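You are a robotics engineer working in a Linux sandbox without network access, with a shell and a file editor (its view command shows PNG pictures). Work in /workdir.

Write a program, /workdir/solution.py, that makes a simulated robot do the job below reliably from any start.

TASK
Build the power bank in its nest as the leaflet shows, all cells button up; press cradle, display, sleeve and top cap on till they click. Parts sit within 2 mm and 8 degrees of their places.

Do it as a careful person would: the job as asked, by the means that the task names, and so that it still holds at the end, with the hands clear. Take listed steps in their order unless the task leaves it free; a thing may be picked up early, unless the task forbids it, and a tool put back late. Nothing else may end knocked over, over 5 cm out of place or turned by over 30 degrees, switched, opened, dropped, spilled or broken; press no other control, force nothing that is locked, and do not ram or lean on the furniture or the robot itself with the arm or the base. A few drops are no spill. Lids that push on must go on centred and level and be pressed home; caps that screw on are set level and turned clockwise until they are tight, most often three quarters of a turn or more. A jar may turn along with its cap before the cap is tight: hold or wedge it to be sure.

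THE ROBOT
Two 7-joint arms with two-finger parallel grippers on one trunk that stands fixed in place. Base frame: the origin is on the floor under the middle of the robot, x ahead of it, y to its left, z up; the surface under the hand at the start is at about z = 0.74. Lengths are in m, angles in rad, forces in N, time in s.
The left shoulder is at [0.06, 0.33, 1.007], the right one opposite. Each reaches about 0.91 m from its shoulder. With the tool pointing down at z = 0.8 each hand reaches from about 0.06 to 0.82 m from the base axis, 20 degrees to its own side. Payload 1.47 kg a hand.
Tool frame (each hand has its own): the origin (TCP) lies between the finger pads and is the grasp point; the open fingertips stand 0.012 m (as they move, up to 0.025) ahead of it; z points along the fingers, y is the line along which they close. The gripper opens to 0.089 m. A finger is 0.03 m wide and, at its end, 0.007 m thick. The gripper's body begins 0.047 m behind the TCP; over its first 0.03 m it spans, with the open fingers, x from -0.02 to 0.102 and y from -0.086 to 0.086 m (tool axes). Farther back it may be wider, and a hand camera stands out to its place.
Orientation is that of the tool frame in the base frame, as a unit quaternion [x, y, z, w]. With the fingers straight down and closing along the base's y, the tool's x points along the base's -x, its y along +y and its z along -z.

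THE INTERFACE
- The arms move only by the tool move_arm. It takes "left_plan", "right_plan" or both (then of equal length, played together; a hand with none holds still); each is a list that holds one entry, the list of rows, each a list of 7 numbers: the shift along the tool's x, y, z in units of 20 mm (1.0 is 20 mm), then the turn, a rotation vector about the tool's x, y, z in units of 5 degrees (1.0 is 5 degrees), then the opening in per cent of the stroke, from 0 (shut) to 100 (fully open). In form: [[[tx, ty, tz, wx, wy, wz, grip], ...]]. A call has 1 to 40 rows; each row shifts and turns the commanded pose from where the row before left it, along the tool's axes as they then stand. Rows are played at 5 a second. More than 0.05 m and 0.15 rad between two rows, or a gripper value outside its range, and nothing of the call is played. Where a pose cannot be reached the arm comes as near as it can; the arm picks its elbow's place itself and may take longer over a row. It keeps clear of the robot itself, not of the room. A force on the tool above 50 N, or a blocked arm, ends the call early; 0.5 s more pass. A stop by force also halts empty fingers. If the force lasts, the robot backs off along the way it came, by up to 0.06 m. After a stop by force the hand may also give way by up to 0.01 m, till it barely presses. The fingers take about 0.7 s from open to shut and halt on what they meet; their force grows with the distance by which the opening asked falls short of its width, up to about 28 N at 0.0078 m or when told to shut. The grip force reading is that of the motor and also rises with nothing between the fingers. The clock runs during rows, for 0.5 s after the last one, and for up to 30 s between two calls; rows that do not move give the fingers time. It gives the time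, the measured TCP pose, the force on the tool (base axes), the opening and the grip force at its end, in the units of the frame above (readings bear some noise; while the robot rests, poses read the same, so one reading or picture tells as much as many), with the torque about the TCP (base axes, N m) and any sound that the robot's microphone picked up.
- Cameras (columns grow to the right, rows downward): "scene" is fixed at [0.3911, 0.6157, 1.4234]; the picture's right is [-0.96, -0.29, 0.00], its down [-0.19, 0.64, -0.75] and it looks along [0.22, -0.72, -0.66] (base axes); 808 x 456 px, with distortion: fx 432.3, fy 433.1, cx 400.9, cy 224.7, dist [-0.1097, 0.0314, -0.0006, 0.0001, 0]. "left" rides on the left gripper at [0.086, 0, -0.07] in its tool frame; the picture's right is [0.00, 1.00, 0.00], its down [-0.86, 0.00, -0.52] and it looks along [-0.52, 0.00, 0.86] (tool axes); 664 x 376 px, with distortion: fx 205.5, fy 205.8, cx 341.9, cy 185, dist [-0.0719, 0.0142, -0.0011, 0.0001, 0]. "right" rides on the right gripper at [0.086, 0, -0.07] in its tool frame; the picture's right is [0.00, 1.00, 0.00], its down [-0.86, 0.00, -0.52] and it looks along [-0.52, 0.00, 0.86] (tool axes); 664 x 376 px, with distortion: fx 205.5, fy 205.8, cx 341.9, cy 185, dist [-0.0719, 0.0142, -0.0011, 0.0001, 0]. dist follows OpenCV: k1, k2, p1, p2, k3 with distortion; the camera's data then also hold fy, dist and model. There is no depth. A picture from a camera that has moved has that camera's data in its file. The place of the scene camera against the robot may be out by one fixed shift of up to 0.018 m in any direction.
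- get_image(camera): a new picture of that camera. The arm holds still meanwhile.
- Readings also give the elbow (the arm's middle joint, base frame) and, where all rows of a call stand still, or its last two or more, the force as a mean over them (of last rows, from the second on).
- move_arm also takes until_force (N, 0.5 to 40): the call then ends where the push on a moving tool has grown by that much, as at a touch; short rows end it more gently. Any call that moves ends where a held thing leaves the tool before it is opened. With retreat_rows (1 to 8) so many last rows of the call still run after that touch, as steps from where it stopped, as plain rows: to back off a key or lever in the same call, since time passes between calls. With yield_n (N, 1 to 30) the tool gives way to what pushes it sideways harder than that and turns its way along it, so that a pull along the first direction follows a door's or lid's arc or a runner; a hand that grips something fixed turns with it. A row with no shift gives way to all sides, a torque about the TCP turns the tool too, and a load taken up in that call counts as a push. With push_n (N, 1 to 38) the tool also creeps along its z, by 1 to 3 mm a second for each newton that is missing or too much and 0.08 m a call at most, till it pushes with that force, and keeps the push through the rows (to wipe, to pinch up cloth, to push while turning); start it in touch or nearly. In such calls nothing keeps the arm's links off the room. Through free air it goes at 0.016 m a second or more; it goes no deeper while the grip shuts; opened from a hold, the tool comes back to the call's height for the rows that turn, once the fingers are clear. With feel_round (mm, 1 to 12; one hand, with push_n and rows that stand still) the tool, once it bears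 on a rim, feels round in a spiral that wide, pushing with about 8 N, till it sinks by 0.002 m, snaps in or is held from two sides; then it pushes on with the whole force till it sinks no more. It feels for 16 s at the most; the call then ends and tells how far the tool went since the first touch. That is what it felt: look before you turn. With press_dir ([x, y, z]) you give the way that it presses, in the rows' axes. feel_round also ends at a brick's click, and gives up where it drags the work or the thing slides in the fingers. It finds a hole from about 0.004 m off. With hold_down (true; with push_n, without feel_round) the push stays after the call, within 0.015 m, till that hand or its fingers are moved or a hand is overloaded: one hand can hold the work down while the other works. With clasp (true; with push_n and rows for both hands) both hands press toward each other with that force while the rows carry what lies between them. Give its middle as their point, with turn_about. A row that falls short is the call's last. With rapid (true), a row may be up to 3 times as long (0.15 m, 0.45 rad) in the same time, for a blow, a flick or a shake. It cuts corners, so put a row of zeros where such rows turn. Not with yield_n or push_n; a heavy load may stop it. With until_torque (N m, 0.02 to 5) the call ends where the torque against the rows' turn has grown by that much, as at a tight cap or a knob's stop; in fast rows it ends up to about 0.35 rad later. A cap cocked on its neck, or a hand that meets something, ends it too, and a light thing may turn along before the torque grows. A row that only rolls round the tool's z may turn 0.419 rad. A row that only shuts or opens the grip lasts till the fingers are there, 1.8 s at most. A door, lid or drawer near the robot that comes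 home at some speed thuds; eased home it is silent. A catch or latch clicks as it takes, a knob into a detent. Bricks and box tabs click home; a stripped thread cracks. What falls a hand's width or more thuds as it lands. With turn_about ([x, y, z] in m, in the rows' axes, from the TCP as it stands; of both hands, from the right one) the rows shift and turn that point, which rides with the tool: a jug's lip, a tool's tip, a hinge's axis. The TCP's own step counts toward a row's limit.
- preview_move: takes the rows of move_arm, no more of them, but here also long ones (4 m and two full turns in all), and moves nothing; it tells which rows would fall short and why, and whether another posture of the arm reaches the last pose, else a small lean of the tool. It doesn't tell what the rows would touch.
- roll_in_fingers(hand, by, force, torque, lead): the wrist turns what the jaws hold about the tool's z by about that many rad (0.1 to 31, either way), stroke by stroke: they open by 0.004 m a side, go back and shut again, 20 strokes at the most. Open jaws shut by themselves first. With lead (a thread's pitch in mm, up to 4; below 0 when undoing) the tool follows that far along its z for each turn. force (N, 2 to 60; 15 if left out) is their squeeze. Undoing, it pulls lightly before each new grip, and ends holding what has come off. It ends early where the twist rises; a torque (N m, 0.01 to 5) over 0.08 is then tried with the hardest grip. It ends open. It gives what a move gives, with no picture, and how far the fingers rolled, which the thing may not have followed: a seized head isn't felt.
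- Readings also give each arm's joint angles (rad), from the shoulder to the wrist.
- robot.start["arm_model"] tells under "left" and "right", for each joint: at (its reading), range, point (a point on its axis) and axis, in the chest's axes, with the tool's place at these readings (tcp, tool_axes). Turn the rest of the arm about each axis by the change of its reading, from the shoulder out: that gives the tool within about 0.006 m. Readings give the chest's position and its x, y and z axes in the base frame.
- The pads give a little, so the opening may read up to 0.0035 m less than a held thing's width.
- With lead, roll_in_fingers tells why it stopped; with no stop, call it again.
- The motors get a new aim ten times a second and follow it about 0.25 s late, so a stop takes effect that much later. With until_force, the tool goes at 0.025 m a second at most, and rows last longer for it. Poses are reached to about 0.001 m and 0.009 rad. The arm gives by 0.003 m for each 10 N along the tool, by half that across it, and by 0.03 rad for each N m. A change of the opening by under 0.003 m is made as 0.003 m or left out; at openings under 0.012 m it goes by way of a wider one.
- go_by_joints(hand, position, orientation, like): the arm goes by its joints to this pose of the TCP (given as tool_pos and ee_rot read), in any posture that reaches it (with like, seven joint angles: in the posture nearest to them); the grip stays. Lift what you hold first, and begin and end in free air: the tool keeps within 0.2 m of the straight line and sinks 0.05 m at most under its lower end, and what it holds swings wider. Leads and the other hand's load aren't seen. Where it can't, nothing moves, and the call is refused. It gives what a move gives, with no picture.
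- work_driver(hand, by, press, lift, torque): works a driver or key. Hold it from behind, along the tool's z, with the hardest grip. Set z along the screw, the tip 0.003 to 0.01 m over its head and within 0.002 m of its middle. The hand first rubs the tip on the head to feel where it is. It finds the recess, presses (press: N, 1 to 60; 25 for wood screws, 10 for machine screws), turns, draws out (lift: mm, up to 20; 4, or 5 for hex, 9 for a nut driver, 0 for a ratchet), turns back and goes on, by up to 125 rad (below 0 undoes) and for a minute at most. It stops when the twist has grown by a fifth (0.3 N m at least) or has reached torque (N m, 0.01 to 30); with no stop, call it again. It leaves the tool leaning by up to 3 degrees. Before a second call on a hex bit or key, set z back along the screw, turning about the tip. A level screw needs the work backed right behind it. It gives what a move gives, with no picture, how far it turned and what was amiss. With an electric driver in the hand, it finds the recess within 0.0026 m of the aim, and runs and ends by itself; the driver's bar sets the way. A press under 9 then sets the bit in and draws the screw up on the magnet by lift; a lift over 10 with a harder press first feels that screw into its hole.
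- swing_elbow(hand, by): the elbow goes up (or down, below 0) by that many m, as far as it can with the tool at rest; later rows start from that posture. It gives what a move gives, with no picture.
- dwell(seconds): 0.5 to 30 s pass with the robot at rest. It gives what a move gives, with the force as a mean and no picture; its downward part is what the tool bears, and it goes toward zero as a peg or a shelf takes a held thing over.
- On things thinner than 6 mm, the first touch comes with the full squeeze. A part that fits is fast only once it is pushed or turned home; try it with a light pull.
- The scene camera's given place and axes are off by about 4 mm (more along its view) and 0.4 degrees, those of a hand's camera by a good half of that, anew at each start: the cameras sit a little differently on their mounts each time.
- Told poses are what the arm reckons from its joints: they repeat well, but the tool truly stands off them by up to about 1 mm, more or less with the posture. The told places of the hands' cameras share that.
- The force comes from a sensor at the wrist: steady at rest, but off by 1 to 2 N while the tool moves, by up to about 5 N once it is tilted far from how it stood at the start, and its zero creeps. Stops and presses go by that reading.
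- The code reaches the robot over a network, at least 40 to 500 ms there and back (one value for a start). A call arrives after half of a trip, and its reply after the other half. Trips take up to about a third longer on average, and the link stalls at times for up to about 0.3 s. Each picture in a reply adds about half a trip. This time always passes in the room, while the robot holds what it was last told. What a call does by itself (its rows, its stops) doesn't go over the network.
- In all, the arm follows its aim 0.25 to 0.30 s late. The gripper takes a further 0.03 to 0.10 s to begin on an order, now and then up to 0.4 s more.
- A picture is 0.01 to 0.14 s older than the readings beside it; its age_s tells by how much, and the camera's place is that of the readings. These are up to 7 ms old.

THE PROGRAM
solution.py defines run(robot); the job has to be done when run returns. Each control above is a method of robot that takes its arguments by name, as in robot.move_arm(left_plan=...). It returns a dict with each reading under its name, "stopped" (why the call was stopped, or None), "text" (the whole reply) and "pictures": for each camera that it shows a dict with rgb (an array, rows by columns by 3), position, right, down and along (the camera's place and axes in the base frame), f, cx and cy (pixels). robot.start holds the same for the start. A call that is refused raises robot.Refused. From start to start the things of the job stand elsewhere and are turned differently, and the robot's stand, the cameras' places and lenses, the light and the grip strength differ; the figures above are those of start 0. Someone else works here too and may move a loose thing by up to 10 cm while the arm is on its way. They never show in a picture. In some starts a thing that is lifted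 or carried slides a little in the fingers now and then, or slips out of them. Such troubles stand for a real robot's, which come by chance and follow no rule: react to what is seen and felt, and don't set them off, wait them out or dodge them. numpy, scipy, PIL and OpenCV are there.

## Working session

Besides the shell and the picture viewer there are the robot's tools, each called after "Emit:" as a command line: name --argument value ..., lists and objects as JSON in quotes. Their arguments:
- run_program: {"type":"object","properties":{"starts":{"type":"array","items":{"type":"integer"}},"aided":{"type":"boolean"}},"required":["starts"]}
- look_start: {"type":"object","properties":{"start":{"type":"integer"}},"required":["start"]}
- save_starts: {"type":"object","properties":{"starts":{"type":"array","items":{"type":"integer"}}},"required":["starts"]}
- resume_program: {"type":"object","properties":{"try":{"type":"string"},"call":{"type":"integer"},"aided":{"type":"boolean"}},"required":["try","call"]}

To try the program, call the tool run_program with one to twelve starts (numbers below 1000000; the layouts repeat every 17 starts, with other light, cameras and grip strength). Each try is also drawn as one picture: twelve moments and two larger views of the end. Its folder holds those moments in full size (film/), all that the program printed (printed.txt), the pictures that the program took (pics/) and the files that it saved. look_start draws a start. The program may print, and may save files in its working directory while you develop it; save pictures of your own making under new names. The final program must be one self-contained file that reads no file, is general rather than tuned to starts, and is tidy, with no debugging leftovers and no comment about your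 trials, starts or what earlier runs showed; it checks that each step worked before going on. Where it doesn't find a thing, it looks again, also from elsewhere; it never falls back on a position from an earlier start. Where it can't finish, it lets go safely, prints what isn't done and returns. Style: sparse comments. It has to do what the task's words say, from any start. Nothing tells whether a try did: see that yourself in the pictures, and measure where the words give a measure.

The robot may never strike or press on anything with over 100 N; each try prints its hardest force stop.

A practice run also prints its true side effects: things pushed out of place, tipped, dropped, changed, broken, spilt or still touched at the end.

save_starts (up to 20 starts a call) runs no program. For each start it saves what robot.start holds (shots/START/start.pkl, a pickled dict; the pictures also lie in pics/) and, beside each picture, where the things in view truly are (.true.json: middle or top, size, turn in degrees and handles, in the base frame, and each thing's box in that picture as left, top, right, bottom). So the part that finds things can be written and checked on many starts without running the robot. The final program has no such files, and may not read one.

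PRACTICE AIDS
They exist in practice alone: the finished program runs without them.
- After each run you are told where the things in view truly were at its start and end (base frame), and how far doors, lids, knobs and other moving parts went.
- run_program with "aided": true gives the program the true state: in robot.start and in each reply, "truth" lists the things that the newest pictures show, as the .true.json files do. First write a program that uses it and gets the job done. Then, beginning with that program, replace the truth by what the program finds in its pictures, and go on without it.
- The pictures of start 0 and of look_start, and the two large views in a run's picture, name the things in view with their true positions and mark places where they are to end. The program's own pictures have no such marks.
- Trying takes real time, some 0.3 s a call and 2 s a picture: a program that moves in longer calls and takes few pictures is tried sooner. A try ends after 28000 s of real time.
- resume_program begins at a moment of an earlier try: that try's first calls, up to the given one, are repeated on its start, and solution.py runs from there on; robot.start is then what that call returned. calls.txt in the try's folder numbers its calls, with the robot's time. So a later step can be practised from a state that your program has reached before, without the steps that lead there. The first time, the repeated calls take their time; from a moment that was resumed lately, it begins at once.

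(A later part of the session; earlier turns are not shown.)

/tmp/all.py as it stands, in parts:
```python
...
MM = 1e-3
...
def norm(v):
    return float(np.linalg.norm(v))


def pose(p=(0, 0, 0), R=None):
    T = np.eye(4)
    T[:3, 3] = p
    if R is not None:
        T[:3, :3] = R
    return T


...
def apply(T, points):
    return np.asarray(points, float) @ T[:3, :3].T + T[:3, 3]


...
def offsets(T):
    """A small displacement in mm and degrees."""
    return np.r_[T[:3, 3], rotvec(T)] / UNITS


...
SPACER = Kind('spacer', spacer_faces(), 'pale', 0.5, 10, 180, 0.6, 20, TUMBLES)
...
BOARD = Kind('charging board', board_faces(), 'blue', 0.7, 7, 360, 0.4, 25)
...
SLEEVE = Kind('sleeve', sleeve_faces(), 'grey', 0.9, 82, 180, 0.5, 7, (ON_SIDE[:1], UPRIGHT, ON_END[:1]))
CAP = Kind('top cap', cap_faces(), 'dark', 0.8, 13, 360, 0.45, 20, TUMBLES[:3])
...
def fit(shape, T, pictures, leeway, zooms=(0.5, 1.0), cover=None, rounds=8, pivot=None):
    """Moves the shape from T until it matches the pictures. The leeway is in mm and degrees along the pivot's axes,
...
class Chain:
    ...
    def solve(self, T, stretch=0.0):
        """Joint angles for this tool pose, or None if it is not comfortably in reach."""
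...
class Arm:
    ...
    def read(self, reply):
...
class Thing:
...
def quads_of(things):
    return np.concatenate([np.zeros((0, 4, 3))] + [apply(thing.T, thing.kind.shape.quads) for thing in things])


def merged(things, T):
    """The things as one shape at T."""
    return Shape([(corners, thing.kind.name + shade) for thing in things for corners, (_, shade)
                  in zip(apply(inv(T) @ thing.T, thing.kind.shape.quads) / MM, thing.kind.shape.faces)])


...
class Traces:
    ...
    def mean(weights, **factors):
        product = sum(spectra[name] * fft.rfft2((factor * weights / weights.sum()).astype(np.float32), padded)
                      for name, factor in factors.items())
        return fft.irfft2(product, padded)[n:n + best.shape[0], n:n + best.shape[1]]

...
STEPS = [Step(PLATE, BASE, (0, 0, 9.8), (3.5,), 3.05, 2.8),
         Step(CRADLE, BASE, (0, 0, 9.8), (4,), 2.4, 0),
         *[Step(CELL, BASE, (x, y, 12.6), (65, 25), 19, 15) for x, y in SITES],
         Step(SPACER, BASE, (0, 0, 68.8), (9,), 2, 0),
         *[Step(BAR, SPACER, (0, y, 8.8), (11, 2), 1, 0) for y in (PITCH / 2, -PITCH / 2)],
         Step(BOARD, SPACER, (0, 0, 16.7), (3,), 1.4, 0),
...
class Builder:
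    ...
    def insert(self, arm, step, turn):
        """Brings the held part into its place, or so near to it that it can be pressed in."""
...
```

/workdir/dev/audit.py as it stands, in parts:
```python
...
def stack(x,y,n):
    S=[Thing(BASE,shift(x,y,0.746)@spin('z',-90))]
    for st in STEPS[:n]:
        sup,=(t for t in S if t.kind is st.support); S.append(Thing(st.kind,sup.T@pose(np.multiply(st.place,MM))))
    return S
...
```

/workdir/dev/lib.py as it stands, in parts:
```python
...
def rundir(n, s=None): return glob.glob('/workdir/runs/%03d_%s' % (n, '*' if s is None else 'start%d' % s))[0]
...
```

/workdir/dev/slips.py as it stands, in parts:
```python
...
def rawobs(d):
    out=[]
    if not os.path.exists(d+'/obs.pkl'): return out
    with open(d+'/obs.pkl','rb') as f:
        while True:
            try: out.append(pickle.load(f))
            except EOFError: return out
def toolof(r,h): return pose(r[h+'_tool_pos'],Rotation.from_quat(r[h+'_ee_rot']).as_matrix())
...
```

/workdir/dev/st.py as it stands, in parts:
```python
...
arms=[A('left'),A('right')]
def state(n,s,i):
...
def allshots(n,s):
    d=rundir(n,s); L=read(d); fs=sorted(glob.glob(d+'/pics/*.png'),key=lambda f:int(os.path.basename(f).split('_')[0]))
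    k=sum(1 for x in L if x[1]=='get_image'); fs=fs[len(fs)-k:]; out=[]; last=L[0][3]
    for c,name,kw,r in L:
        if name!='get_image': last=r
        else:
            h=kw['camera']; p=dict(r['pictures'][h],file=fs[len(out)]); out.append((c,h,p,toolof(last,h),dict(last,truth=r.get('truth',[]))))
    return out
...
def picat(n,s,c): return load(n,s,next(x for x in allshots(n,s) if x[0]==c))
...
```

```bash
cd /workdir; cat src/g_plan.py
```

```text
# ---------------------------------------------------------------- choosing grasps

PITCHES = (0, 10, 20, 30, 45, 60, 90, 120, 135, 150, 180)
HEADINGS = np.array([(1, 0), (2, 1), (1, 1), (1, 2), (0, 1), (-1, 2), (-1, 1), (-2, 1)])
STANDOFF = shift(-0.04, 0, -0.09)
SIDES, ENDS, ALL_ROUND = np.eye(4), spin('z', 90), [spin('z', yaw) for yaw in range(0, 180, 15)]

# Where the jaws may close along y (mm): frame, half length, lowest and highest z, width, depth of a good bite, cost.
# The fingertips must reach past the edges of thin parts, hence the lowest z under these.
PINCHES = {
    PLATE: [(SIDES, 39, -1.8, 1, 38.4, 2.8, 0), (ENDS, 19, -1.8, 1, 79, 2.8, 15)]
           + [(spin('x', roll), 39, -3.4, 1, 38.3, 4.4, 3) for roll in (-5, 5)],
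    CRADLE: [(SIDES, 41, 0, 28, 42.3, 12, 0), (ENDS, 21, 0, 28, 83, 12, 4)],
    CELL: [(frame, 0, 0, 64.2, 18.4, 12, 0) for frame in ALL_ROUND]
          + [(frame @ shift(z=0.0326) @ spin('x', 90), 3, -3, 3, 65.3, 6, 12) for frame in (SIDES, ENDS)],
    SPACER: [(SIDES, 41, 0, 10.4, 42.3, 8, 0), (ENDS, 20, 0, 10.4, 83, 8, 4)],
    BAR: [(SIDES, 7, 1, 7.6, 2.1, 4.8, 0), (ENDS, 5, -2, 1.2, 78.3, 3.2, 15)],
    BOARD: [(SIDES, 38, -4, 1.7, 36.8, 5.7, 0), (shift(-0.026), 7, 4, 11.8, 22.7, 7, 9)],
    DISPLAY: [(SIDES, 12, 0, 9.5, 14, 6, 0), (ENDS, 7, 0, 9.5, 24, 6, 0.2)],
    BUTTON: [(frame, 0, 0, 10, 8.7, 6.5, 0) for frame in ALL_ROUND],
    SLEEVE: [(SIDES, 43, 0, 82, 46.8, 20, 0), (shift(z=0.041) @ spin('x', 90), 43, -23, 23, 82, 15, 4)]
            + [(shift(x) @ ENDS, 22, 0, 82, 1.8, 9, 30) for x in (-0.0429, 0.0429)],
    CAP: [(SIDES, 43, 4, 13, 46.8, 7, 0)],
}


@functools.cache
def holds(kind):
    """Ways to hold a kind: tool poses in its frame, jaw widths, and costs that favour a deep, central bite."""
    found = []
    for frame, half, low, high, width, depth, price in PINCHES[kind]:
        x, level = (a.ravel() for a in np.meshgrid(np.arange(-half, half + 0.1), np.arange(high, low - 0.2, -0.1)))
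        wanted = ((np.abs(x) < 14.5) & (level > high - depth)).sum()
        for pitch in {wrap(sign * p) for p in PITCHES for sign in (-1, 1)}:
            turn = downward((0, 0, 0), 0, pitch)
            z = high - level if kind in STANDS and low < 0 and abs(pitch) > 90 else level
            across, along = x * turn[0, 0] + z * turn[2, 0], x * turn[0, 2] + z * turn[2, 2]
            for middle in high * turn[2, 0] + np.arange(-100, 101, 1 if kind.small and pitch % 90 == 45 else 4):
                under = np.flatnonzero(np.abs(across - middle) < (14.5 if half else 12.5))
                under = under[np.argsort(along[under])]
                for bite in (1, 0.7, 0.45):
                    touched = under[:int(bite * wanted)]
                    if len(touched) == int(bite * wanted):
                        cost = (price + 8 * (1 - bite) ** 2 + (x[touched].mean() / 12) ** 2
                                + ((across[touched].mean() - middle) / 12) ** 2)
                        tip = max(along[touched[-1]], along[touched[0]] + 2.7)
                        tool = frame @ turn @ shift(middle * MM, 0, tip * MM - tip_ahead(width * MM))
                        found += [(tool @ flip, width * MM, cost) for flip in (np.eye(4), np.diag([-1, -1, 1, 1]))]
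    return [np.array(column) for column in zip(*found)]


@functools.cache
def gripper_boxes(opening):
    """Lowest and highest corners of boxes round the gripper, in the tool's frame."""
    y, tip = opening / 2 / MM, tip_ahead(opening) / MM
    jaw = [(14.5, y, y + 7, -38, 0), (16, y, y + 7, -38, -1.5), (8, y + 7, y + 14.2, -48, -7.8),
           (16, y + 2, y + 19, -55, -38), (16, y + 2, y + 31, -75, -43), (16, 13, y + 42, -80, -52)]
    boxes = [((-x, min(s * y0, s * y1), tip + z0), (x, max(s * y0, s * y1), tip + z1))
             for x, y0, y1, z0, z1 in jaw for s in (-1, 1)]
    boxes += [((-22, -50, -77), (22, 50, -47)), ((-62, -50, -290), (68, 50, -75)), ((68, -22, -110), (118, 22, -58))]
    return np.array(boxes) * MM


def gripper_corners(tool, opening):
    return apply(tool, gripper_boxes(opening)[:, list(itertools.product((0, 1), repeat=3)), range(3)].reshape(-1, 3))


def clearance(tool, opening, points):
    boxes = gripper_boxes(opening)
    points = apply(inv(tool), points)
    points = points[((points > boxes.min((0, 1)) - 0.02) & (points < boxes.max((0, 1)) + 0.02)).all(1)][:, None]
    outside = np.maximum(boxes[:, 0] - points, points - boxes[:, 1]).clip(0)
    return np.sqrt(np.einsum('ijk,ijk->ij', outside, outside).min(initial=0.02 ** 2))


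def apart(*grasps):
    """How near the grippers come to each other when they share a thing, at the most."""
    a, b = (grasp.hold[:3, :3].T for grasp in grasps)
    axes = np.r_[a, b, np.cross(a[:, None], b).reshape(-1, 3)]
    axes /= np.linalg.norm(axes, axis=1, keepdims=True) + 1e-6
    a, b = (np.r_[gripper_corners(grasp.hold, grasp.width), gripper_corners(grasp.hold, grasp.opening)]
            .reshape(-1, 8, 3) @ axes.T for grasp in grasps)
    return np.maximum(a.min(1)[:, None] - b.max(1), b.min(1) - a.max(1)[:, None]).max(2).min()


def backed_off(tool, opening, kind, T):
    """The tool drawn back along its fingers until they are over the thing at T."""
    tips = gripper_corners(tool, opening)[:32, 2].min()
    return tool @ shift(z=(apply(T, kind.shape.corners)[:, 2].max() + 0.007 - tips) / tool[2, 2])


def still_suits(grasp, before, now):
    change = offsets(inv(before @ grasp.hold) @ now @ grasp.hold)
    return norm(change[:3]) < 6 and norm(change[3:]) < 10


def wrist_cost(joints):
    return 0.5 * (joints[6] / 2) ** 4 + 0.1 * joints[6] ** 2


def cost_of(grasps):
    return sum(grasp.cost for grasp in grasps) if grasps else np.inf


Grasp = collections.namedtuple('Grasp', 'cost arm hold width opening goal')


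class Planner:
    """Chooses how to take a thing that lies at T."""

    def __init__(self, bench, arms, thing, T=None):
        self.bench, self.arms, self.thing, self.kind = bench, arms, thing, thing.kind
        self.T, self.ceiling, self.strains = thing.T if T is None else T, bench.ceiling(thing), {}
        others = [other for other in bench.things + [bench.leaflet] if other is not thing]
        others += [stand for stand in bench.stands if norm((stand.T - self.T)[:3, 3]) > 4 * MM]
        self.points = dots_of(others)

    def over_ground(self, tool, opening, margin=0.003):
        corners = gripper_corners(tool, opening)
        corners = np.linspace(corners, corners[np.arange(len(corners)) ^ 4], 7).reshape(-1, 3)
        return (corners[:, 2] - self.bench.ground(corners[:, :2], margin=margin)).min()

    def crowding(self, T, hold, opening, least):
        """Cost of the gripper's way to the thing at T; infinite if it comes nearer to anything than `least`."""
        tool = T @ hold
        floor, away = self.over_ground(tool, opening), backed_off(tool, opening, self.kind, T)
        if (floor < 0.4 * MM or not self.bench.has_room_for(away)
                or clearance(hold, opening, dots(self.kind)) < 1.2 * MM):
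            return np.inf
        points, room = self.points[np.abs(self.points - tool[:3, 3] + 0.08 * tool[:3, 2]).max(1) < 0.22], np.inf
        for stage in (tool, (tool + away) / 2, away, raised(away, 0.025)):
            room = min(room, clearance(stage, opening, points))
            if room < least:
                return np.inf
        brink = self.over_ground(tool, opening, 0.012)
        return 4 * ramp(room, 6 * least, 0) ** 2 + 2 * ramp(brink, 3 * MM, 0) ** 2 + 7 * (brink < 0.4 * MM)

    def strain(self, arm, T, hold):
        """Cost of the arm's posture at a hold, and high enough over it to carry the thing."""
        tool = T @ hold
        key = arm, *np.round(tool[:3] * (20, 20, 20, 100)).flat
        if key not in self.strains:
            rise = self.ceiling - apply(T, self.kind.shape.corners)[:, 2].min()
            across = -arm.side * (tool[1, 3] - 0.15 * tool[1, 2])
            joints = arm.chain.solve(raised(tool, max(rise, 0) + 0.015)) if across < 0.17 else None
            failed = sum(norm(offsets(inv(other) @ tool)) < 25 for other in self.bench.failed)
            self.strains[key] = np.inf if joints is None or arm.chain.solve(tool) is None else (
                wrist_cost(joints) + 0.3 * joints[4] ** 2 + ramp(across, -0.15, 0.15) + failed ** 3)
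        return self.strains[key]

    def ranked(self, *places):
        """The holds that lean little at all these places, each with its width and cost, the cheapest first."""
        poses, widths, costs = holds(self.kind)
        for place in places:
            lean = np.degrees(np.arccos(np.clip(-poses[:, :3, 2] @ place[2, :3], -1, 1)))
            costs = np.where((lean < 62) & (np.abs(poses[:, :3, 1] @ place[2, :3]) < 0.7),
                             costs + (lean / (22 if place is self.T else 18)) ** 2 + 5 * (lean > 52), np.inf)
        return [(poses[i], widths[i], costs[i]) for i in np.argsort(costs) if costs[i] < np.inf]

    def squeeze(self, hold, width):
        """Cost of getting the open jaws round the thing where it lies, and their opening."""
        if self.over_ground(self.T @ hold, width) < -MM:
            return np.inf, STROKE
        openings = min(width + 0.011, STROKE), min(width + 0.005, STROKE)
        return min((self.crowding(self.T, hold, opening, 1.5 * MM) + 0.7 * i, opening)
                   for i, opening in enumerate(openings))

    def best(self, goals, drop=0.0):
        """A cheap grasp that brings the thing to one of the goals, which all have the same side up."""
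        best = Grasp(np.inf, *[None] * 5)
        for tried, (hold, width, cost) in enumerate(self.ranked(self.T, goals[0]) if goals else ()):
            if cost + 0.7 + tried / 400 >= best.cost:
                break
            if cost + 0.3 + min(self.strain(arm, self.T, hold) for arm in self.arms) >= best.cost:
                continue
            squeeze, opening = self.squeeze(hold, width)
            for arm, goal in itertools.product(self.arms, goals):
                total = cost + squeeze + self.strain(arm, self.T, hold)
                total += self.strain(arm, goal, hold) if total < best.cost else 0
                total += self.crowding(raised(goal, drop), hold, width + 0.004, 0.4 * MM) if total < best.cost else 0
                if total < best.cost:
                    best = Grasp(total, arm, hold, width, opening, goal)
        return [best] if best.arm else []

    def lay(self, places):
        """A grasp that lays the thing down. A small one may have to be let go a little over its place, since the
        fingers' corners stand out beyond it."""
        return self.best(places) or self.best(places * int(self.kind.small), 0.02)

    def takings(self):
        """Grasps of the thing where it is, whatever becomes of it."""
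        for arm in self.arms:
            if arm.load is self.thing:
                return [Grasp(0, arm, inv(arm.held), arm.width, min(arm.width + 0.006, STROKE), None)]
        found = []
        for hold, width, cost in self.ranked(self.T):
            if len(found) < 250 and min(self.strain(arm, self.T, hold) for arm in self.arms) < np.inf:
                squeeze, opening = self.squeeze(hold, width)
                grasps = [Grasp(cost + squeeze + self.strain(arm, self.T, hold), arm, hold, width, opening, None)
                          for arm in self.arms]
                found += [grasp for grasp in grasps if grasp.cost < np.inf]
        return sorted(found, key=lambda grasp: grasp.cost)

    def meeting(self, first, second):
        """Cost and pose of the thing in the air where both hands can hold it."""
        key = first.arm, *np.round(np.r_[first.hold[:3, :3], second.hold[:3, :3]], 2).flat
        if key not in self.strains:
            line = unit(first.hold[:3, 2] - second.hold[:3, 2]) * second.arm.side
            turn = pose(R=Rotation.align_vectors([(0, 1, 0)], [line])[0].as_matrix())
            options = []
            for roll in range(0, 360, 30):
                T = shift(0.43, 0, self.ceiling) @ spin('y', roll) @ turn @ pose(-self.kind.shape.middle)
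                lowest = min(gripper_corners(T @ grasp.hold, grasp.opening)[:, 2].min() for grasp in (first, second))
                rise = 0.03 + self.ceiling - lowest
                T, cost = raised(T, rise), 10 * rise
                for grasp, back in itertools.product((first, second), (np.eye(4), STANDOFF)):
                    joints = grasp.arm.chain.solve(T @ grasp.hold @ back) if cost < np.inf else None
                    cost += np.inf if joints is None else wrist_cost(joints) / 2 + 3 * max((T @ grasp.hold)[2, 2], 0)
                options.append((cost, T))
            self.strains[key] = min(options, key=lambda option: option[0])
        return self.strains[key]

    def relay(self, goals, drop=0.0):
        """Two grasps that bring the thing to one of the goals by passing it from hand to hand."""
        firsts, best, limit = self.takings(), [], np.inf
        for hold, width, cost in self.ranked(goals[0])[:200] if firsts and goals else ():
            cost += 2 * min(cost, 3)
            for arm in self.arms if cost + firsts[0].cost + 2 < limit else ():
                extra, i = min((self.strain(arm, goal, hold)
                                + self.crowding(raised(goal, drop), hold, width + 0.004, 0.4 * MM), i)
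                               for i, goal in enumerate(goals))
                second = Grasp(cost + extra, arm, hold, width, min(width + 0.011, STROKE), goals[i])
                for first in firsts:
                    facing = -first.hold[:3, 2] @ hold[:3, 2]
                    total = first.cost + second.cost + 2 * (1 - facing)
                    if first.arm is arm or facing < -0.1 or total + 1 >= limit or (room := apart(first, second)) < MM:
                        continue
                    strain, meeting = self.meeting(first, second)
                    total += strain + 5 * ramp(room, 6 * MM, 0) ** 2
                    if total < limit:
                        best, limit = [first._replace(cost=total - second.cost, goal=meeting), second], total
        return best

    def handiest(self, places):
        """Of places where the thing lies on its side, a few with its top outward and room for a slanting hand."""
        places, upright = sorted(places, key=lambda T: -T[1, 2] * np.sign(T[1, 3])), self.free_places(np.eye(4))
        roomy = (T for T in places[:28] if Planner(self.bench, self.arms, self.thing, T).lay(upright[:12]))
        return list(itertools.islice(roomy, 3 * self.kind.small)) or places[:4]

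    def shuffle(self):
        """A grasp that at least brings the thing to an open place: upright, or else where it can be stood up next."""
        now = self.T[2, :3]
        sides = [*np.eye(3)[:2], *-np.eye(3)[:2]] if self.kind.period else [unit(now * (1, 1, 0) + 1e-9)]
        best, limit = [], np.inf
        for up in (UP, *sides, -UP):
            size = self.kind.size
            steady = np.abs(up) @ size < 4 * size.min() or abs(up[2]) == 1
            if steady and up @ now > -0.6 and 40 * (1 - up[2]) < limit:
                places = self.free_places(pose(R=Rotation.align_vectors([UP], [up])[0].as_matrix()))
                grasps = self.lay(places if abs(up[2]) == 1 else self.handiest(places))
                if cost_of(grasps) + 40 * (1 - up[2]) < limit:
                    best, limit = grasps, cost_of(grasps) + 40 * (1 - up[2])
        return best

    def slide_way(self):
        """Ends of the straight legs on which the plate can be slid lengthwise, round other things, till it stands
        out over the mat's near edge."""
        area, pitch = AREA[::2, ::2], 2 * GRID
        spots = np.round((self.points[:, :2] - area[0, 0]) / pitch).astype(int).clip(0, np.array(area.shape[1::-1]) - 1)
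        heights = np.zeros(area.shape[:2])
        np.maximum.at(heights, (spots[:, 1], spots[:, 0]), self.points[:, 2] - self.bench.table - MAT)
        near = (np.arange(-26, 27) + 1j * np.arange(-26, 27)[:, None]) * pitch

        def hits(heading, *boxes):
            local = near / complex(*unit(heading))
            return sum(cv2.filter2D(1.0 * (heights > z), -1, 1.0 * (abs(local.real) < x) * (abs(local.imag) < y))
                       for x, y, z in np.multiply(boxes, MM))

        off = self.bench.ground(area, margin=-3 * MM) == self.bench.table
        tolls = 1 + 200 * off + np.array([hits(step, (46, 24, 1), (80, 22, 33), (80, 70, 70)) for step in HEADINGS])
        goals, costs = ~off & (area[..., 0] < self.bench.mat[0, 0] + 3 * MM + pitch), np.full(tolls.shape, 1e6)
        costs[0, goals] = (10 * tolls[0] + hits((1, 0), (55, 45, 1), (70, 70, 30)))[goals]
        for _ in range(120):
            slid = [[norm(step) * toll + np.roll(cost, -side * step, (1, 0))
                     for step, toll, cost in zip(HEADINGS, tolls, costs)] for side in (-1, 1)]
            options = np.array([costs, *slid, *(6 * tolls + np.roll(costs, -side, 0) for side in (-1, 1))])
            costs = options.min(0)
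        yaws, way, turns = np.degrees(np.arctan2(*HEADINGS.T[::-1])), {}, 0
        k = np.abs(wrap(yaws - yaw_of(self.T), 180)).argmin()
        spot = np.round((self.T[:2, 3] - area[0, 0]) / pitch).astype(int)
        for _ in range(120):
            option = 1 + options[1:, k, spot[1], spot[0]].argmin()
            if options[option, k, spot[1], spot[0]] > costs[k, spot[1], spot[0]] + 1e-3:
                break
            if option > 2:
                k, turns = (k + 2 * option - 7) % len(HEADINGS), turns + 1
            else:
                spot += (2 * option - 3) * HEADINGS[k]
                way[turns] = shift(*area[spot[1], spot[0]]) @ spin('z', yaws[k])
        way[turns] = shift(*area[spot[1], spot[0]]) @ spin('z', yaws[k])
        return list(way.values())

    def free_places(self, rest):
        """Poses on bare parts of the mat that are easy to reach, with the given side up."""
        size = np.abs(rest[:3, :3]) @ self.kind.size
        if not self.kind.period and abs(rest[2, 2]) < 0.1:
            size[2] = self.kind.size[0]
        radius = norm(size[:2]) / 2
        spots = np.array(list(itertools.product(*(np.arange(a + radius + 0.005, b - radius, 0.01)
                                                  for a, b in self.bench.mat.T))))
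        room = cKDTree(self.points[:, :2]).query(spots)[0] - radius
        worth = np.minimum(room, 0.04) - 0.1 * np.linalg.norm(spots - (0.52, self.T[1, 3] / 2), axis=1)
        worth[(room < 0.004) | (spots[:, 0] > 0.69)] = -np.inf
        if abs(self.T[1, 3]) > 0.15 or len(self.arms) == 1:
            worth[spots[:, 1] * (self.arms[0].side if len(self.arms) == 1 else np.sign(self.T[1, 3])) < -0.1] = -np.inf
        places = []
        while len(places) < 48 and worth.max() > -np.inf:
            spot = spots[worth.argmax()]
            worth[np.linalg.norm(spots - spot, axis=1) < 0.06] = -np.inf
            middle = shift(*spot, self.bench.table + MAT + size[2] / 2)
            places += [middle @ spin('z', yaw) @ rest @ pose(-self.kind.shape.middle) for yaw in range(0, 360, 30)]
        return places

    def free_stands(self):
        others = [other for other in self.bench.all(self.kind) if other is not self.thing]
        return [stand.T @ spin('z', yaw) for stand in self.bench.stands for yaw in (0, 180)
                if stand.kind is STANDS.get(self.kind) and all(norm(t.middle - stand.middle) > 0.015 for t in others)]
```

```bash
cd /workdir; cat > /tmp/t2.py <<'E'
import sys; sys.path.insert(0,'/workdir/dev')
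from st import *
L=read(rundir(61,162)); ch=arms[0].chain
print(np.degrees(ch.limits).T)
for c,nm,kw,r in L:
    if 264<=c<=274 and nm!='get_image':
        T=toolof(r,'left'); print(c,nm,'rows',len(kw.get('left_plan',[[]])[0]),T[:3,3].round(4),'z',T[:3,2].round(2),'J',np.round(r['left_joint angles'],2),r['stopped'],np.round(r['left_contact_force'],1))
        if c==271: print(r['text']); print(np.round(kw['left_plan'][0],2))
        j=ch.solve(T,.015); print('     solve',None if j is None else j.round(2), 'wrist',norm(T[:3,3]-.247*T[:3,2]-ch.shoulder).round(3))
E
python3 /tmp/t2.py
```

```text
[[-175. -116. -175.   -3. -175.  -95. -175.]
 [ 175.  118.  175.  181.  175.  178.  175.]]
264 go_by_joints rows 0 [0.27 0.42 1.02] z [ 0. -0. -1.] J [-0.39 -0.9  -0.01  2.59 -0.01  1.45 -1.79] None [ 0.2 -0.2 -0.3]Traceback (most recent call last):
  File "/tmp/t2.py", line 9, in <module>
    j=ch.solve(T,.015); print('     solve',None if j is None else j.round(2), 'wrist',norm(T[:3,3]-.247*T[:3,2]-ch.shoulder).round(3))
                                                                                      ^^^^^^^^^^^^^^^^^^^^^^^^^^^^^^^^^^^^^^^^^^^^
AttributeError: 'float' object has no attribute 'round'
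```

```bash
cd /workdir; sed -i 's/ch.shoulder).round(3))/ch.shoulder))/' /tmp/t2.py; python3 /tmp/t2.py
```

```text
[[-175. -116. -175.   -3. -175.  -95. -175.]
 [ 175.  118.  175.  181.  175.  178.  175.]]
264 go_by_joints rows 0 [0.27 0.42 1.02] z [ 0. -0. -1.] J [-0.39 -0.9  -0.01  2.59 -0.01  1.45 -1.79] None [ 0.2 -0.2 -0.3]
     solve [-0.41 -0.9   0.    2.59  0.    1.45 -1.8 ] wrist 0.3459432460654437
265 move_arm rows 0 [0.27 0.42 1.02] z [ 0. -0. -1.] J [-0.39 -0.9  -0.01  2.59 -0.01  1.45 -1.79] None [ 0.3 -0.3 -0.3]
     solve [-0.41 -0.9   0.    2.59  0.    1.45 -1.8 ] wrist 0.3460446143604904
266 go_by_joints rows 0 [0.55  0.07  0.872] z [-0.68 -0.19 -0.71] J [ 0.27  1.05  0.06  0.79  0.38  1.96 -2.52] None [ 0.7 -0.1 -0.1]
     solve [ 0.3   1.05  0.    0.8   0.42  1.96 -2.54] wrist 0.6926011552465327
267 move_arm rows 3 [0.55  0.07  0.872] z [-0.68 -0.2  -0.71] J [ 0.27  1.03  0.06  0.82  0.38  1.94 -2.53] None [ 0.5  0.1 -0.2]
     solve [ 0.3   1.03  0.    0.82  0.42  1.95 -2.55] wrist 0.6912223015939877
269 move_arm rows 3 [0.55  0.07  0.872] z [-0.68 -0.2  -0.71] J [ 0.27  1.03  0.06  0.82  0.38  1.94 -2.53] None [ 0.6 -0.1 -0.3]
     solve [ 0.29  1.04  0.    0.82  0.43  1.95 -2.55] wrist 0.6915000311466227
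271 move_arm rows 5 [0.567 0.075 0.873] z [-0.68 -0.2  -0.71] J [ 0.25  1.29  0.11  0.36  0.36  2.14 -2.45] None [ 0.5  0.  -0.3]
t: 457.9
left_tool_pos: [0.5667, 0.075, 0.8725]
left_ee_rot: [-0.128, 0.916, -0.054, -0.377]
left_contact_force: [0.5, 0.0, -0.3]
left_ft_torque: [0.0, 0.13, 0.0]
left_opening: 0.029
left_grip_force: 0.1
left_joint angles: [0.253, 1.29, 0.106, 0.36, 0.365, 2.136, -2.452]
left_elbow: [0.3449, 0.2499, 1.038]
left hand out of reach, approached as far as the arm can: row 1 (row 1: the arm is stretched; short by 0.006 m and 0.0 rad)
right_tool_pos: [0.27, -0.42, 1.0204]
right_ee_rot: [0.767, 0.642, 0.001, -0.002]
right_contact_force: [0.3, 0.0, -0.1]
right_ft_torque: [-0.01, 0.04, 0.0]
right_opening: 0.0221
right_grip_force: 0.0
right_joint angles: [-0.389, -0.897, -0.012, 2.587, -0.007, 1.456, -1.791]
right_elbow: [-0.1219, -0.256, 1.2309]
left joints allow a turn about the tool's z of: [0.698, -5.585]
chest position: [-0.0, -0.0, 1.0071]
chest axes: [[1.0, 0.0, 0.0], [0.0, 1.0, 0.0], [0.0, 0.0, 1.0]]
[[-0.82 -0.01 -0.82  0.01  0.   -0.01 33.11]
 [-0.   -0.    0.   -0.    0.   -0.   33.11]
 [-0.85  0.    0.85 -0.    0.    0.   33.11]
 [-0.85  0.    0.85  0.   -0.   -0.   33.11]
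 [-0.85  0.    0.85  0.    0.   -0.   33.11]]
     solve None wrist 0.7060990207100784
272 go_by_joints rows 0 [0.42 0.3  0.92] z [ 0.18 -0.   -0.98] J [ 0.08 -0.44  0.01  2.66 -0.01  0.75  0.09] None [ 0.6 -0.5 -0.4]
     solve [ 0.09 -0.44  0.    2.66 -0.02  0.75  0.09] wrist 0.35462360632021195
273 move_arm rows 3 [0.42  0.3   0.919] z [ 0.18 -0.   -0.98] J [ 0.08 -0.44  0.01  2.66 -0.01  0.75  0.1 ] None [ 0.3 -0.3 -0.3]
     solve [ 0.09 -0.44  0.    2.66 -0.02  0.75  0.1 ] wrist 0.35450228256710425
```

```bash
cd /workdir; cat > /tmp/t3.py <<'E'
import sys; sys.path.insert(0,'/workdir/dev')
from st import *
import multiprocessing
def one(d):
  try:
    n,s=map(int,re.findall(r'(\d+)_start(\d+)',d)[0])
    txt=open(d+'/dev.txt').read().split('\n')
    i=[k for k,l in enumerate(txt) if '== STEP 17' in l]
    if not i or not os.path.exists(d+'/quiet.txt') or 'calibrate' not in open(d+'/quiet.txt').read(): return
    seg=txt[i[-1]:]; c0=int(seg[0].split()[0])
    tr=[int(l.split()[0]) for l in seg if ' track spacer' in l]; ins=[int(l.split()[0]) for l in seg if 'inspect top cap' in l]
    if not tr or not ins or not any('snap' in l for l in seg): return
    B=state(n,s,c0); sh=allshots(n,s); hand=next(x[1] for x in sh if x[0]==tr[0]); bias=B.arms[hand=='right'].bias
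    def get(c):
        p=picat(n,s,c); p.tool=pose(bias)@p.tool; p.frame=pose(bias)@p.frame; p.hand=p.hand+bias; return p
    O=rawobs(d); truthT=[o['T'] for o in O if o['call']==ins[-1] and o['kind']=='top cap'][-1]
    cap=[o['T'] for o in O if o['call']==tr[0] and o['kind']=='top cap'][0]
    p=get(tr[0]); upper=B.stack[11:]; T=upper[0].T; cover=quads_of([Thing(CAP,cap)]); sl=upper[-1]
    out=[]
    def err(Ts): return offsets(inv(truthT)@Ts)[[0,1,5]]
    m=fit(merged(upper,T),T,[p],(2,2,.2,0,0,1),cover=cover,rounds=6); out.append(err(m.T))
    T1=m.T@inv(T)@sl.T
    m2=fit(SLEEVE.shape,T1,[p],(2,2,.2,0,0,1),cover=np.concatenate([cover,apply(m.T@inv(T),quads_of(upper[:-1]))]),rounds=6); out.append(err(m2.T))
    nom=[Thing(t.kind,T@pose(np.multiply(st.place,MM))) if st.support is SPACER else Thing(t.kind,T@pose(np.multiply(STEPS[13].place,MM))@pose(np.multiply(st.place,MM))) if st.support is BOARD else t for t,st in zip(upper,STEPS[10:])]
    m3=fit(merged(nom,T),T,[p],(2,2,.2,0,0,1),cover=cover,rounds=6); out.append(err(m3.T))
    out.append(err(B.nest.T)); out.append(offsets(inv(T)@upper[3].T)[[0,1,5]])
    return n,s,hand,np.array(out),m.score,m2.score,m3.score
  except Exception as e:
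    import traceback; print(d,traceback.format_exc()[-300:])
if __name__=='__main__':
    R=[r for r in multiprocessing.Pool(2).map(one,sorted(glob.glob('/workdir/runs/0[456]*')),1) if r]
    np.set_printoptions(precision=1,floatmode='fixed')
    for r in R: print(r[0],r[1],r[2][0],*r[3],'%.2f %.2f %.2f'%r[4:])
    A=np.array([r[3] for r in R]); np.set_printoptions(precision=2); print(len(R),'mean',*A.mean(0)); print('rms',*np.sqrt((A**2).mean(0)))
E
time python3 /tmp/t3.py
```

```text
/workdir/runs/042_start100     ~~~~~~~~^^^^^
  File "/workdir/dev/st.py", line 24, in allshots
    h=kw['camera']; p=dict(r['pictures'][h],file=fs[len(out)]); out.append((c,h,p,toolof(last,h),dict(last,truth=r.get('truth',[]))))
                                                 ~~^^^^^^^^^^
IndexError: list index out of range

/workdir/runs/042_start102     ~~~~~~~~^^^^^
  File "/workdir/dev/st.py", line 24, in allshots
    h=kw['camera']; p=dict(r['pictures'][h],file=fs[len(out)]); out.append((c,h,p,toolof(last,h),dict(last,truth=r.get('truth',[]))))
                                                 ~~^^^^^^^^^^
IndexError: list index out of range

/workdir/runs/042_start103     ~~~~~~~~^^^^^
  File "/workdir/dev/st.py", line 24, in allshots
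    h=kw['camera']; p=dict(r['pictures'][h],file=fs[len(out)]); out.append((c,h,p,toolof(last,h),dict(last,truth=r.get('truth',[]))))
                                                 ~~^^^^^^^^^^
IndexError: list index out of range

/workdir/runs/042_start94     ~~~~~~~~^^^^^
  File "/workdir/dev/st.py", line 24, in allshots
    h=kw['camera']; p=dict(r['pictures'][h],file=fs[len(out)]); out.append((c,h,p,toolof(last,h),dict(last,truth=r.get('truth',[]))))
                                                 ~~^^^^^^^^^^
IndexError: list index out of range

/workdir/runs/042_start96     ~~~~~~~~^^^^^
  File "/workdir/dev/st.py", line 24, in allshots
    h=kw['camera']; p=dict(r['pictures'][h],file=fs[len(out)]); out.append((c,h,p,toolof(last,h),dict(last,truth=r.get('truth',[]))))
                                                 ~~^^^^^^^^^^
IndexError: list index out of range

/workdir/runs/042_start98     ~~~~~~~~^^^^^
  File "/workdir/dev/st.py", line 24, in allshots
    h=kw['camera']; p=dict(r['pictures'][h],file=fs[len(out)]); out.append((c,h,p,toolof(last,h),dict(last,truth=r.get('truth',[]))))
                                                 ~~^^^^^^^^^^
IndexError: list index out of range

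/workdir/runs/042_start99     ~~~~~~~~^^^^^
  File "/workdir/dev/st.py", line 24, in allshots
    h=kw['camera']; p=dict(r['pictures'][h],file=fs[len(out)]); out.append((c,h,p,toolof(last,h),dict(last,truth=r.get('truth',[]))))
                                                 ~~^^^^^^^^^^
IndexError: list index out of range

/workdir/runs/055_start125 Traceback (most recent call last):
  File "/tmp/t3.py", line 7, in one
    txt=open(d+'/dev.txt').read().split('\n')
        ~~~~^^^^^^^^^^^^^^
FileNotFoundError: [Errno 2] No such file or directory: '/workdir/runs/055_start125/dev.txt'

/workdir/runs/055_start126 Traceback (most recent call last):
  File "/tmp/t3.py", line 7, in one
    txt=open(d+'/dev.txt').read().split('\n')
        ~~~~^^^^^^^^^^^^^^
FileNotFoundError: [Errno 2] No such file or directory: '/workdir/runs/055_start126/dev.txt'

/workdir/runs/055_start127 Traceback (most recent call last):
  File "/tmp/t3.py", line 7, in one
    txt=open(d+'/dev.txt').read().split('\n')
        ~~~~^^^^^^^^^^^^^^
FileNotFoundError: [Errno 2] No such file or directory: '/workdir/runs/055_start127/dev.txt'

/workdir/runs/055_start128 Traceback (most recent call last):
  File "/tmp/t3.py", line 7, in one
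    txt=open(d+'/dev.txt').read().split('\n')
        ~~~~^^^^^^^^^^^^^^
FileNotFoundError: [Errno 2] No such file or directory: '/workdir/runs/055_start128/dev.txt'

/workdir/runs/055_start129 Traceback (most recent call last):
  File "/tmp/t3.py", line 7, in one
    txt=open(d+'/dev.txt').read().split('\n')
        ~~~~^^^^^^^^^^^^^^
FileNotFoundError: [Errno 2] No such file or directory: '/workdir/runs/055_start129/dev.txt'

/workdir/runs/055_start130 Traceback (most recent call last):
  File "/tmp/t3.py", line 7, in one
    txt=open(d+'/dev.txt').read().split('\n')
        ~~~~^^^^^^^^^^^^^^
FileNotFoundError: [Errno 2] No such file or directory: '/workdir/runs/055_start130/dev.txt'

/workdir/runs/055_start131 Traceback (most recent call last):
  File "/tmp/t3.py", line 7, in one
    txt=open(d+'/dev.txt').read().split('\n')
        ~~~~^^^^^^^^^^^^^^
FileNotFoundError: [Errno 2] No such file or directory: '/workdir/runs/055_start131/dev.txt'

/workdir/runs/055_start132 Traceback (most recent call last):
  File "/tmp/t3.py", line 7, in one
    txt=open(d+'/dev.txt').read().split('\n')
        ~~~~^^^^^^^^^^^^^^
FileNotFoundError: [Errno 2] No such file or directory: '/workdir/runs/055_start132/dev.txt'

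/workdir/runs/055_start133 Traceback (most recent call last):
  File "/tmp/t3.py", line 7, in one
    txt=open(d+'/dev.txt').read().split('\n')
        ~~~~^^^^^^^^^^^^^^
FileNotFoundError: [Errno 2] No such file or directory: '/workdir/runs/055_start133/dev.txt'

/workdir/runs/055_start134 Traceback (most recent call last):
  File "/tmp/t3.py", line 7, in one
    txt=open(d+'/dev.txt').read().split('\n')
        ~~~~^^^^^^^^^^^^^^
FileNotFoundError: [Errno 2] No such file or directory: '/workdir/runs/055_start134/dev.txt'

/workdir/runs/055_start135 Traceback (most recent call last):
  File "/tmp/t3.py", line 7, in one
    txt=open(d+'/dev.txt').read().split('\n')
        ~~~~^^^^^^^^^^^^^^
FileNotFoundError: [Errno 2] No such file or directory: '/workdir/runs/055_start135/dev.txt'

/workdir/runs/055_start136 Traceback (most recent call last):
  File "/tmp/t3.py", line 7, in one
    txt=open(d+'/dev.txt').read().split('\n')
        ~~~~^^^^^^^^^^^^^^
FileNotFoundError: [Errno 2] No such file or directory: '/workdir/runs/055_start136/dev.txt'

/workdir/runs/060_start154 Traceback (most recent call last):
  File "/tmp/t3.py", line 7, in one
    txt=open(d+'/dev.txt').read().split('\n')
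        ~~~~^^^^^^^^^^^^^^
FileNotFoundError: [Errno 2] No such file or directory: '/workdir/runs/060_start154/dev.txt'

/workdir/runs/060_start155 Traceback (most recent call last):
  File "/tmp/t3.py", line 7, in one
    txt=open(d+'/dev.txt').read().split('\n')
        ~~~~^^^^^^^^^^^^^^
FileNotFoundError: [Errno 2] No such file or directory: '/workdir/runs/060_start155/dev.txt'

/workdir/runs/060_start156 Traceback (most recent call last):
  File "/tmp/t3.py", line 7, in one
    txt=open(d+'/dev.txt').read().split('\n')
        ~~~~^^^^^^^^^^^^^^
FileNotFoundError: [Errno 2] No such file or directory: '/workdir/runs/060_start156/dev.txt'

/workdir/runs/060_start157 Traceback (most recent call last):
  File "/tmp/t3.py", line 7, in one
    txt=open(d+'/dev.txt').read().split('\n')
        ~~~~^^^^^^^^^^^^^^
FileNotFoundError: [Errno 2] No such file or directory: '/workdir/runs/060_start157/dev.txt'

/workdir/runs/060_start158 Traceback (most recent call last):
  File "/tmp/t3.py", line 7, in one
    txt=open(d+'/dev.txt').read().split('\n')
        ~~~~^^^^^^^^^^^^^^
FileNotFoundError: [Errno 2] No such file or directory: '/workdir/runs/060_start158/dev.txt'

/workdir/runs/060_start159 Traceback (most recent call last):
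  File "/tmp/t3.py", line 7, in one
    txt=open(d+'/dev.txt').read().split('\n')
        ~~~~^^^^^^^^^^^^^^
FileNotFoundError: [Errno 2] No such file or directory: '/workdir/runs/060_start159/dev.txt'

/workdir/runs/060_start160 Traceback (most recent call last):
  File "/tmp/t3.py", line 7, in one
    txt=open(d+'/dev.txt').read().split('\n')
        ~~~~^^^^^^^^^^^^^^
FileNotFoundError: [Errno 2] No such file or directory: '/workdir/runs/060_start160/dev.txt'

/workdir/runs/060_start161 Traceback (most recent call last):
  File "/tmp/t3.py", line 7, in one
    txt=open(d+'/dev.txt').read().split('\n')
        ~~~~^^^^^^^^^^^^^^
FileNotFoundError: [Errno 2] No such file or directory: '/workdir/runs/060_start161/dev.txt'

/workdir/runs/060_start162 Traceback (most recent call last):
  File "/tmp/t3.py", line 7, in one
    txt=open(d+'/dev.txt').read().split('\n')
        ~~~~^^^^^^^^^^^^^^
FileNotFoundError: [Errno 2] No such file or directory: '/workdir/runs/060_start162/dev.txt'

/workdir/runs/060_start163 Traceback (most recent call last):
  File "/tmp/t3.py", line 7, in one
    txt=open(d+'/dev.txt').read().split('\n')
        ~~~~^^^^^^^^^^^^^^
FileNotFoundError: [Errno 2] No such file or directory: '/workdir/runs/060_start163/dev.txt'

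/workdir/runs/060_start164 Traceback (most recent call last):
  File "/tmp/t3.py", line 7, in one
    txt=open(d+'/dev.txt').read().split('\n')
        ~~~~^^^^^^^^^^^^^^
FileNotFoundError: [Errno 2] No such file or directory: '/workdir/runs/060_start164/dev.txt'
/workdir/runs/042_start101     ~~~~~~~~^^^^^
  File "/workdir/dev/st.py", line 24, in allshots
    h=kw['camera']; p=dict(r['pictures'][h],file=fs[len(out)]); out.append((c,h,p,toolof(last,h),dict(last,truth=r.get('truth',[]))))
                                                 ~~^^^^^^^^^^
IndexError: list index out of range

/workdir/runs/042_start104     ~~~~~~~~^^^^^
  File "/workdir/dev/st.py", line 24, in allshots
    h=kw['camera']; p=dict(r['pictures'][h],file=fs[len(out)]); out.append((c,h,p,toolof(last,h),dict(last,truth=r.get('truth',[]))))
                                                 ~~^^^^^^^^^^
IndexError: list index out of range

/workdir/runs/042_start93     ~~~~~~~~^^^^^
  File "/workdir/dev/st.py", line 24, in allshots
    h=kw['camera']; p=dict(r['pictures'][h],file=fs[len(out)]); out.append((c,h,p,toolof(last,h),dict(last,truth=r.get('truth',[]))))
                                                 ~~^^^^^^^^^^
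IndexError: list index out of range

/workdir/runs/042_start95     ~~~~~~~~^^^^^
  File "/workdir/dev/st.py", line 24, in allshots
    h=kw['camera']; p=dict(r['pictures'][h],file=fs[len(out)]); out.append((c,h,p,toolof(last,h),dict(last,truth=r.get('truth',[]))))
                                                 ~~^^^^^^^^^^
IndexError: list index out of range

/workdir/runs/042_start97     ~~~~~~~~^^^^^
  File "/workdir/dev/st.py", line 24, in allshots
    h=kw['camera']; p=dict(r['pictures'][h],file=fs[len(out)]); out.append((c,h,p,toolof(last,h),dict(last,truth=r.get('truth',[]))))
                                                 ~~^^^^^^^^^^
IndexError: list index out of range


/workdir/runs/060_start165 Traceback (most recent call last):
  File "/tmp/t3.py", line 7, in one
    txt=open(d+'/dev.txt').read().split('\n')
        ~~~~^^^^^^^^^^^^^^
FileNotFoundError: [Errno 2] No such file or directory: '/workdir/runs/060_start165/dev.txt'

46 105 r [0.6 0.6 0.6] [ 0.9  1.0 -0.5] [ 0.5 -1.0  0.2] [ 1.0 -0.1 -0.1] [-0.2 -1.9 -1.1] 0.44 0.41 0.46
46 106 r [-0.2  0.0 -0.4] [-0.9 -0.3 -0.9] [-0.2  0.3 -0.1] [-0.7  0.7  0.4] [-0.0  0.4  0.4] 0.47 0.29 0.48
46 107 l [ 0.3  0.6 -0.1] [2.8 0.7 0.4] [ 1.7  0.3 -0.0] [ 0.3 -1.0  0.3] [0.2 0.5 0.3] 0.42 0.58 0.42
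46 108 r [-0.3  0.2 -0.1] [-0.8  0.2 -0.1] [0.9 0.4 0.1] [-0.6 -0.6  0.2] [1.0 0.3 0.4] 0.50 0.44 0.49
46 109 l [ 0.5  0.6 -0.5] [3.8 2.0 0.3] [0.8 0.1 0.1] [-0.1  0.3  0.6] [0.3 0.4 0.2] 0.39 0.45 0.44
46 110 r [-0.1 -0.4  0.3] [1.2 0.1 0.4] [0.5 0.1 0.1] [2.0 0.0 0.0] [ 0.7  0.8 -0.2] 0.46 0.46 0.52
46 111 r [-0.5 -0.5 -0.1] [-4.6 -1.9  0.0] [-0.3 -0.3 -0.1] [ 0.6 -0.3 -0.4] [0.2 0.2 0.0] 0.45 0.39 0.45
46 112 l [0.5 0.4 0.2] [ 2.6  1.2 -0.0] [0.9 0.2 0.2] [ 3.0 -1.4  0.1] [ 1.0 -0.3  0.4] 0.46 0.53 0.43
46 113 r [ 0.2 -0.1 -0.8] [ 1.9  1.3 -0.3] [-0.8 -0.3 -0.3] [ 2.0 -0.5 -0.3] [-0.4  0.6  0.2] 0.44 0.47 0.50
46 114 r [-1.3  1.1 -0.0] [-1.2  0.3 -0.6] [-0.7  0.9 -0.2] [-0.2  0.6 -0.3] [ 0.6 -0.2 -0.2] 0.45 0.44 0.46
46 115 r [0.6 1.3 0.0] [2.7 3.1 0.6] [-1.0  1.2  0.2] [-0.3  1.0  0.4] [-0.6  0.1  0.2] 0.43 0.44 0.49
46 116 r [0.5 0.1 0.1] [ 0.0  0.0 -0.3] [0.1 0.2 0.1] [-0.1 -0.4  0.5] [-0.4  0.2  0.2] 0.50 0.43 0.49
53 117 l [ 0.0  0.0 -0.1] [ 0.3  0.5 -0.1] [ 0.5 -0.1 -0.3] [0.1 0.2 0.4] [ 0.6 -0.4 -0.0] 0.48 0.52 0.46
53 118 l [-0.0  0.2 -0.1] [ 1.4  1.3 -0.7] [0.3 0.2 0.0] [2.3 0.3 0.6] [0.9 0.0 0.3] 0.47 0.54 0.43
53 119 r [-0.1  0.4 -0.1] [-0.5 -0.6 -0.3] [-0.1  0.4  0.2] [-0.6  0.0  0.0] [-0.0  0.0  0.6] 0.48 0.25 0.48
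53 120 r [-1.4  1.5 -0.2] [-1.4 -2.5  0.0] [-0.8  1.4 -0.2] [-2.7  0.9  0.1] [ 0.9 -0.0  0.1] 0.47 0.46 0.51
53 121 l [0.3 0.7 0.3] [0.2 1.1 0.3] [-0.4  0.8  0.7] [-0.2 -0.2  0.6] [-0.5  1.0  0.3] 0.43 0.49 0.47
53 122 r [ 0.3 -0.4  0.2] [ 0.2 -0.2  0.3] [ 0.7 -0.1  0.2] [-0.5 -0.7 -0.5] [0.3 0.5 0.3] 0.49 0.48 0.51
53 124 l [-0.5  0.5 -0.2] [-1.1  1.5 -0.0] [-0.4  0.5 -0.0] [-0.5  0.8  0.8] [0.2 0.5 0.0] 0.45 0.62 0.47
58 138 l [-0.5 -0.1 -0.3] [ 0.4 -1.3 -0.8] [-0.1 -0.5 -0.3] [ 0.4 -0.8 -0.0] [ 0.5 -0.5  0.1] 0.54 0.40 0.52
58 139 r [0.2 0.5 0.2] [ 0.1  0.8 -0.1] [0.6 0.3 0.0] [-0.8  0.3  0.2] [ 0.3 -0.4 -0.3] 0.54 0.55 0.54
58 141 l [-0.2  0.6 -0.8] [-0.2  2.0 -0.5] [ 0.5  0.5 -0.7] [ 0.6 -0.2 -0.4] [ 1.0 -0.2  0.2] 0.44 0.47 0.45
59 142 r [-0.3  0.5 -0.2] [-0.5  1.9  0.5] [0.3 0.8 0.1] [1.1 0.8 0.7] [0.4 0.5 0.6] 0.51 0.40 0.49
59 143 l [ 0.0 -0.1 -0.1] [0.3 0.0 0.3] [ 0.9 -0.2  0.3] [-0.4 -0.1  0.2] [ 0.5  0.7 -0.0] 0.44 0.52 0.49
59 144 r [-0.2  0.1 -0.1] [ 0.2 -4.5 -0.5] [ 0.9 -0.3 -0.3] [ 0.9 -0.3 -0.6] [ 1.0 -0.5 -0.5] 0.51 0.53 0.50
59 145 r [1.0 0.2 1.1] [ 0.7 -4.0  0.8] [1.0 0.2 0.6] [0.4 0.2 0.8] [-0.0 -0.1 -0.8] 0.47 0.48 0.47
59 146 l [-0.3  0.3 -0.4] [ 0.3  1.5 -0.2] [-0.1  0.2  0.0] [-0.4  2.5  0.4] [0.6 0.7 0.3] 0.37 0.48 0.40
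59 147 r [-0.5 -0.3 -0.1] [-0.6 -0.2 -0.2] [ 0.0 -0.5 -0.2] [ 0.2 -1.0 -0.1] [ 0.6 -0.3 -0.1] 0.52 0.49 0.53
59 148 r [-0.7  1.1  0.1] [-0.4  1.0  0.2] [-1.3  1.2  0.1] [-0.6  0.4 -0.8] [-0.5  0.1 -0.1] 0.52 0.50 0.51
59 149 r [-0.9 -0.1 -0.0] [-1.0  1.0 -0.0] [ 0.0 -0.4  0.2] [-1.2 -0.3  0.2] [ 0.2 -0.5  0.4] 0.47 0.37 0.46
59 150 r [-1.1  0.7 -0.5] [-2.0 -2.5 -0.4] [-0.1  0.9 -0.3] [ 0.2  0.3 -0.3] [0.8 0.3 0.5] 0.50 0.47 0.50
59 151 l [ 0.3  0.4 -0.2] [ 0.8  2.0 -0.1] [ 1.0  0.4 -0.3] [0.2 0.3 0.0] [0.6 0.6 0.7] 0.39 0.44 0.43
59 152 l [-0.4  0.4 -1.1] [-0.5  0.5 -1.2] [-0.3  0.3 -1.0] [ 0.4 -0.4  0.3] [0.2 0.5 0.6] 0.38 0.53 0.40
59 153 r [-0.4 -0.1 -0.4] [-0.5 -4.3 -1.0] [ 0.1 -0.4 -0.3] [-0.4 -0.4 -1.0] [ 0.3 -0.4 -0.1] 0.48 0.48 0.45
61 160 l [-0.0  1.2 -0.2] [-0.1  2.4 -0.2] [ 0.7  1.1 -0.6] [-0.1  0.9 -0.6] [0.4 0.4 0.4] 0.37 0.48 0.42
35 mean [-0.13  0.35 -0.11] [ 0.13  0.13 -0.14] [ 0.18  0.26 -0.05] [0.15 0.05 0.07] [0.34 0.10 0.12]
rms [0.55 0.59 0.40] [1.50 1.84 0.47] [0.68 0.60 0.34] [1.05 0.71 0.46] [0.57 0.54 0.39]
real	0m11.211s
user	0m18.620s
sys	0m1.333s
```

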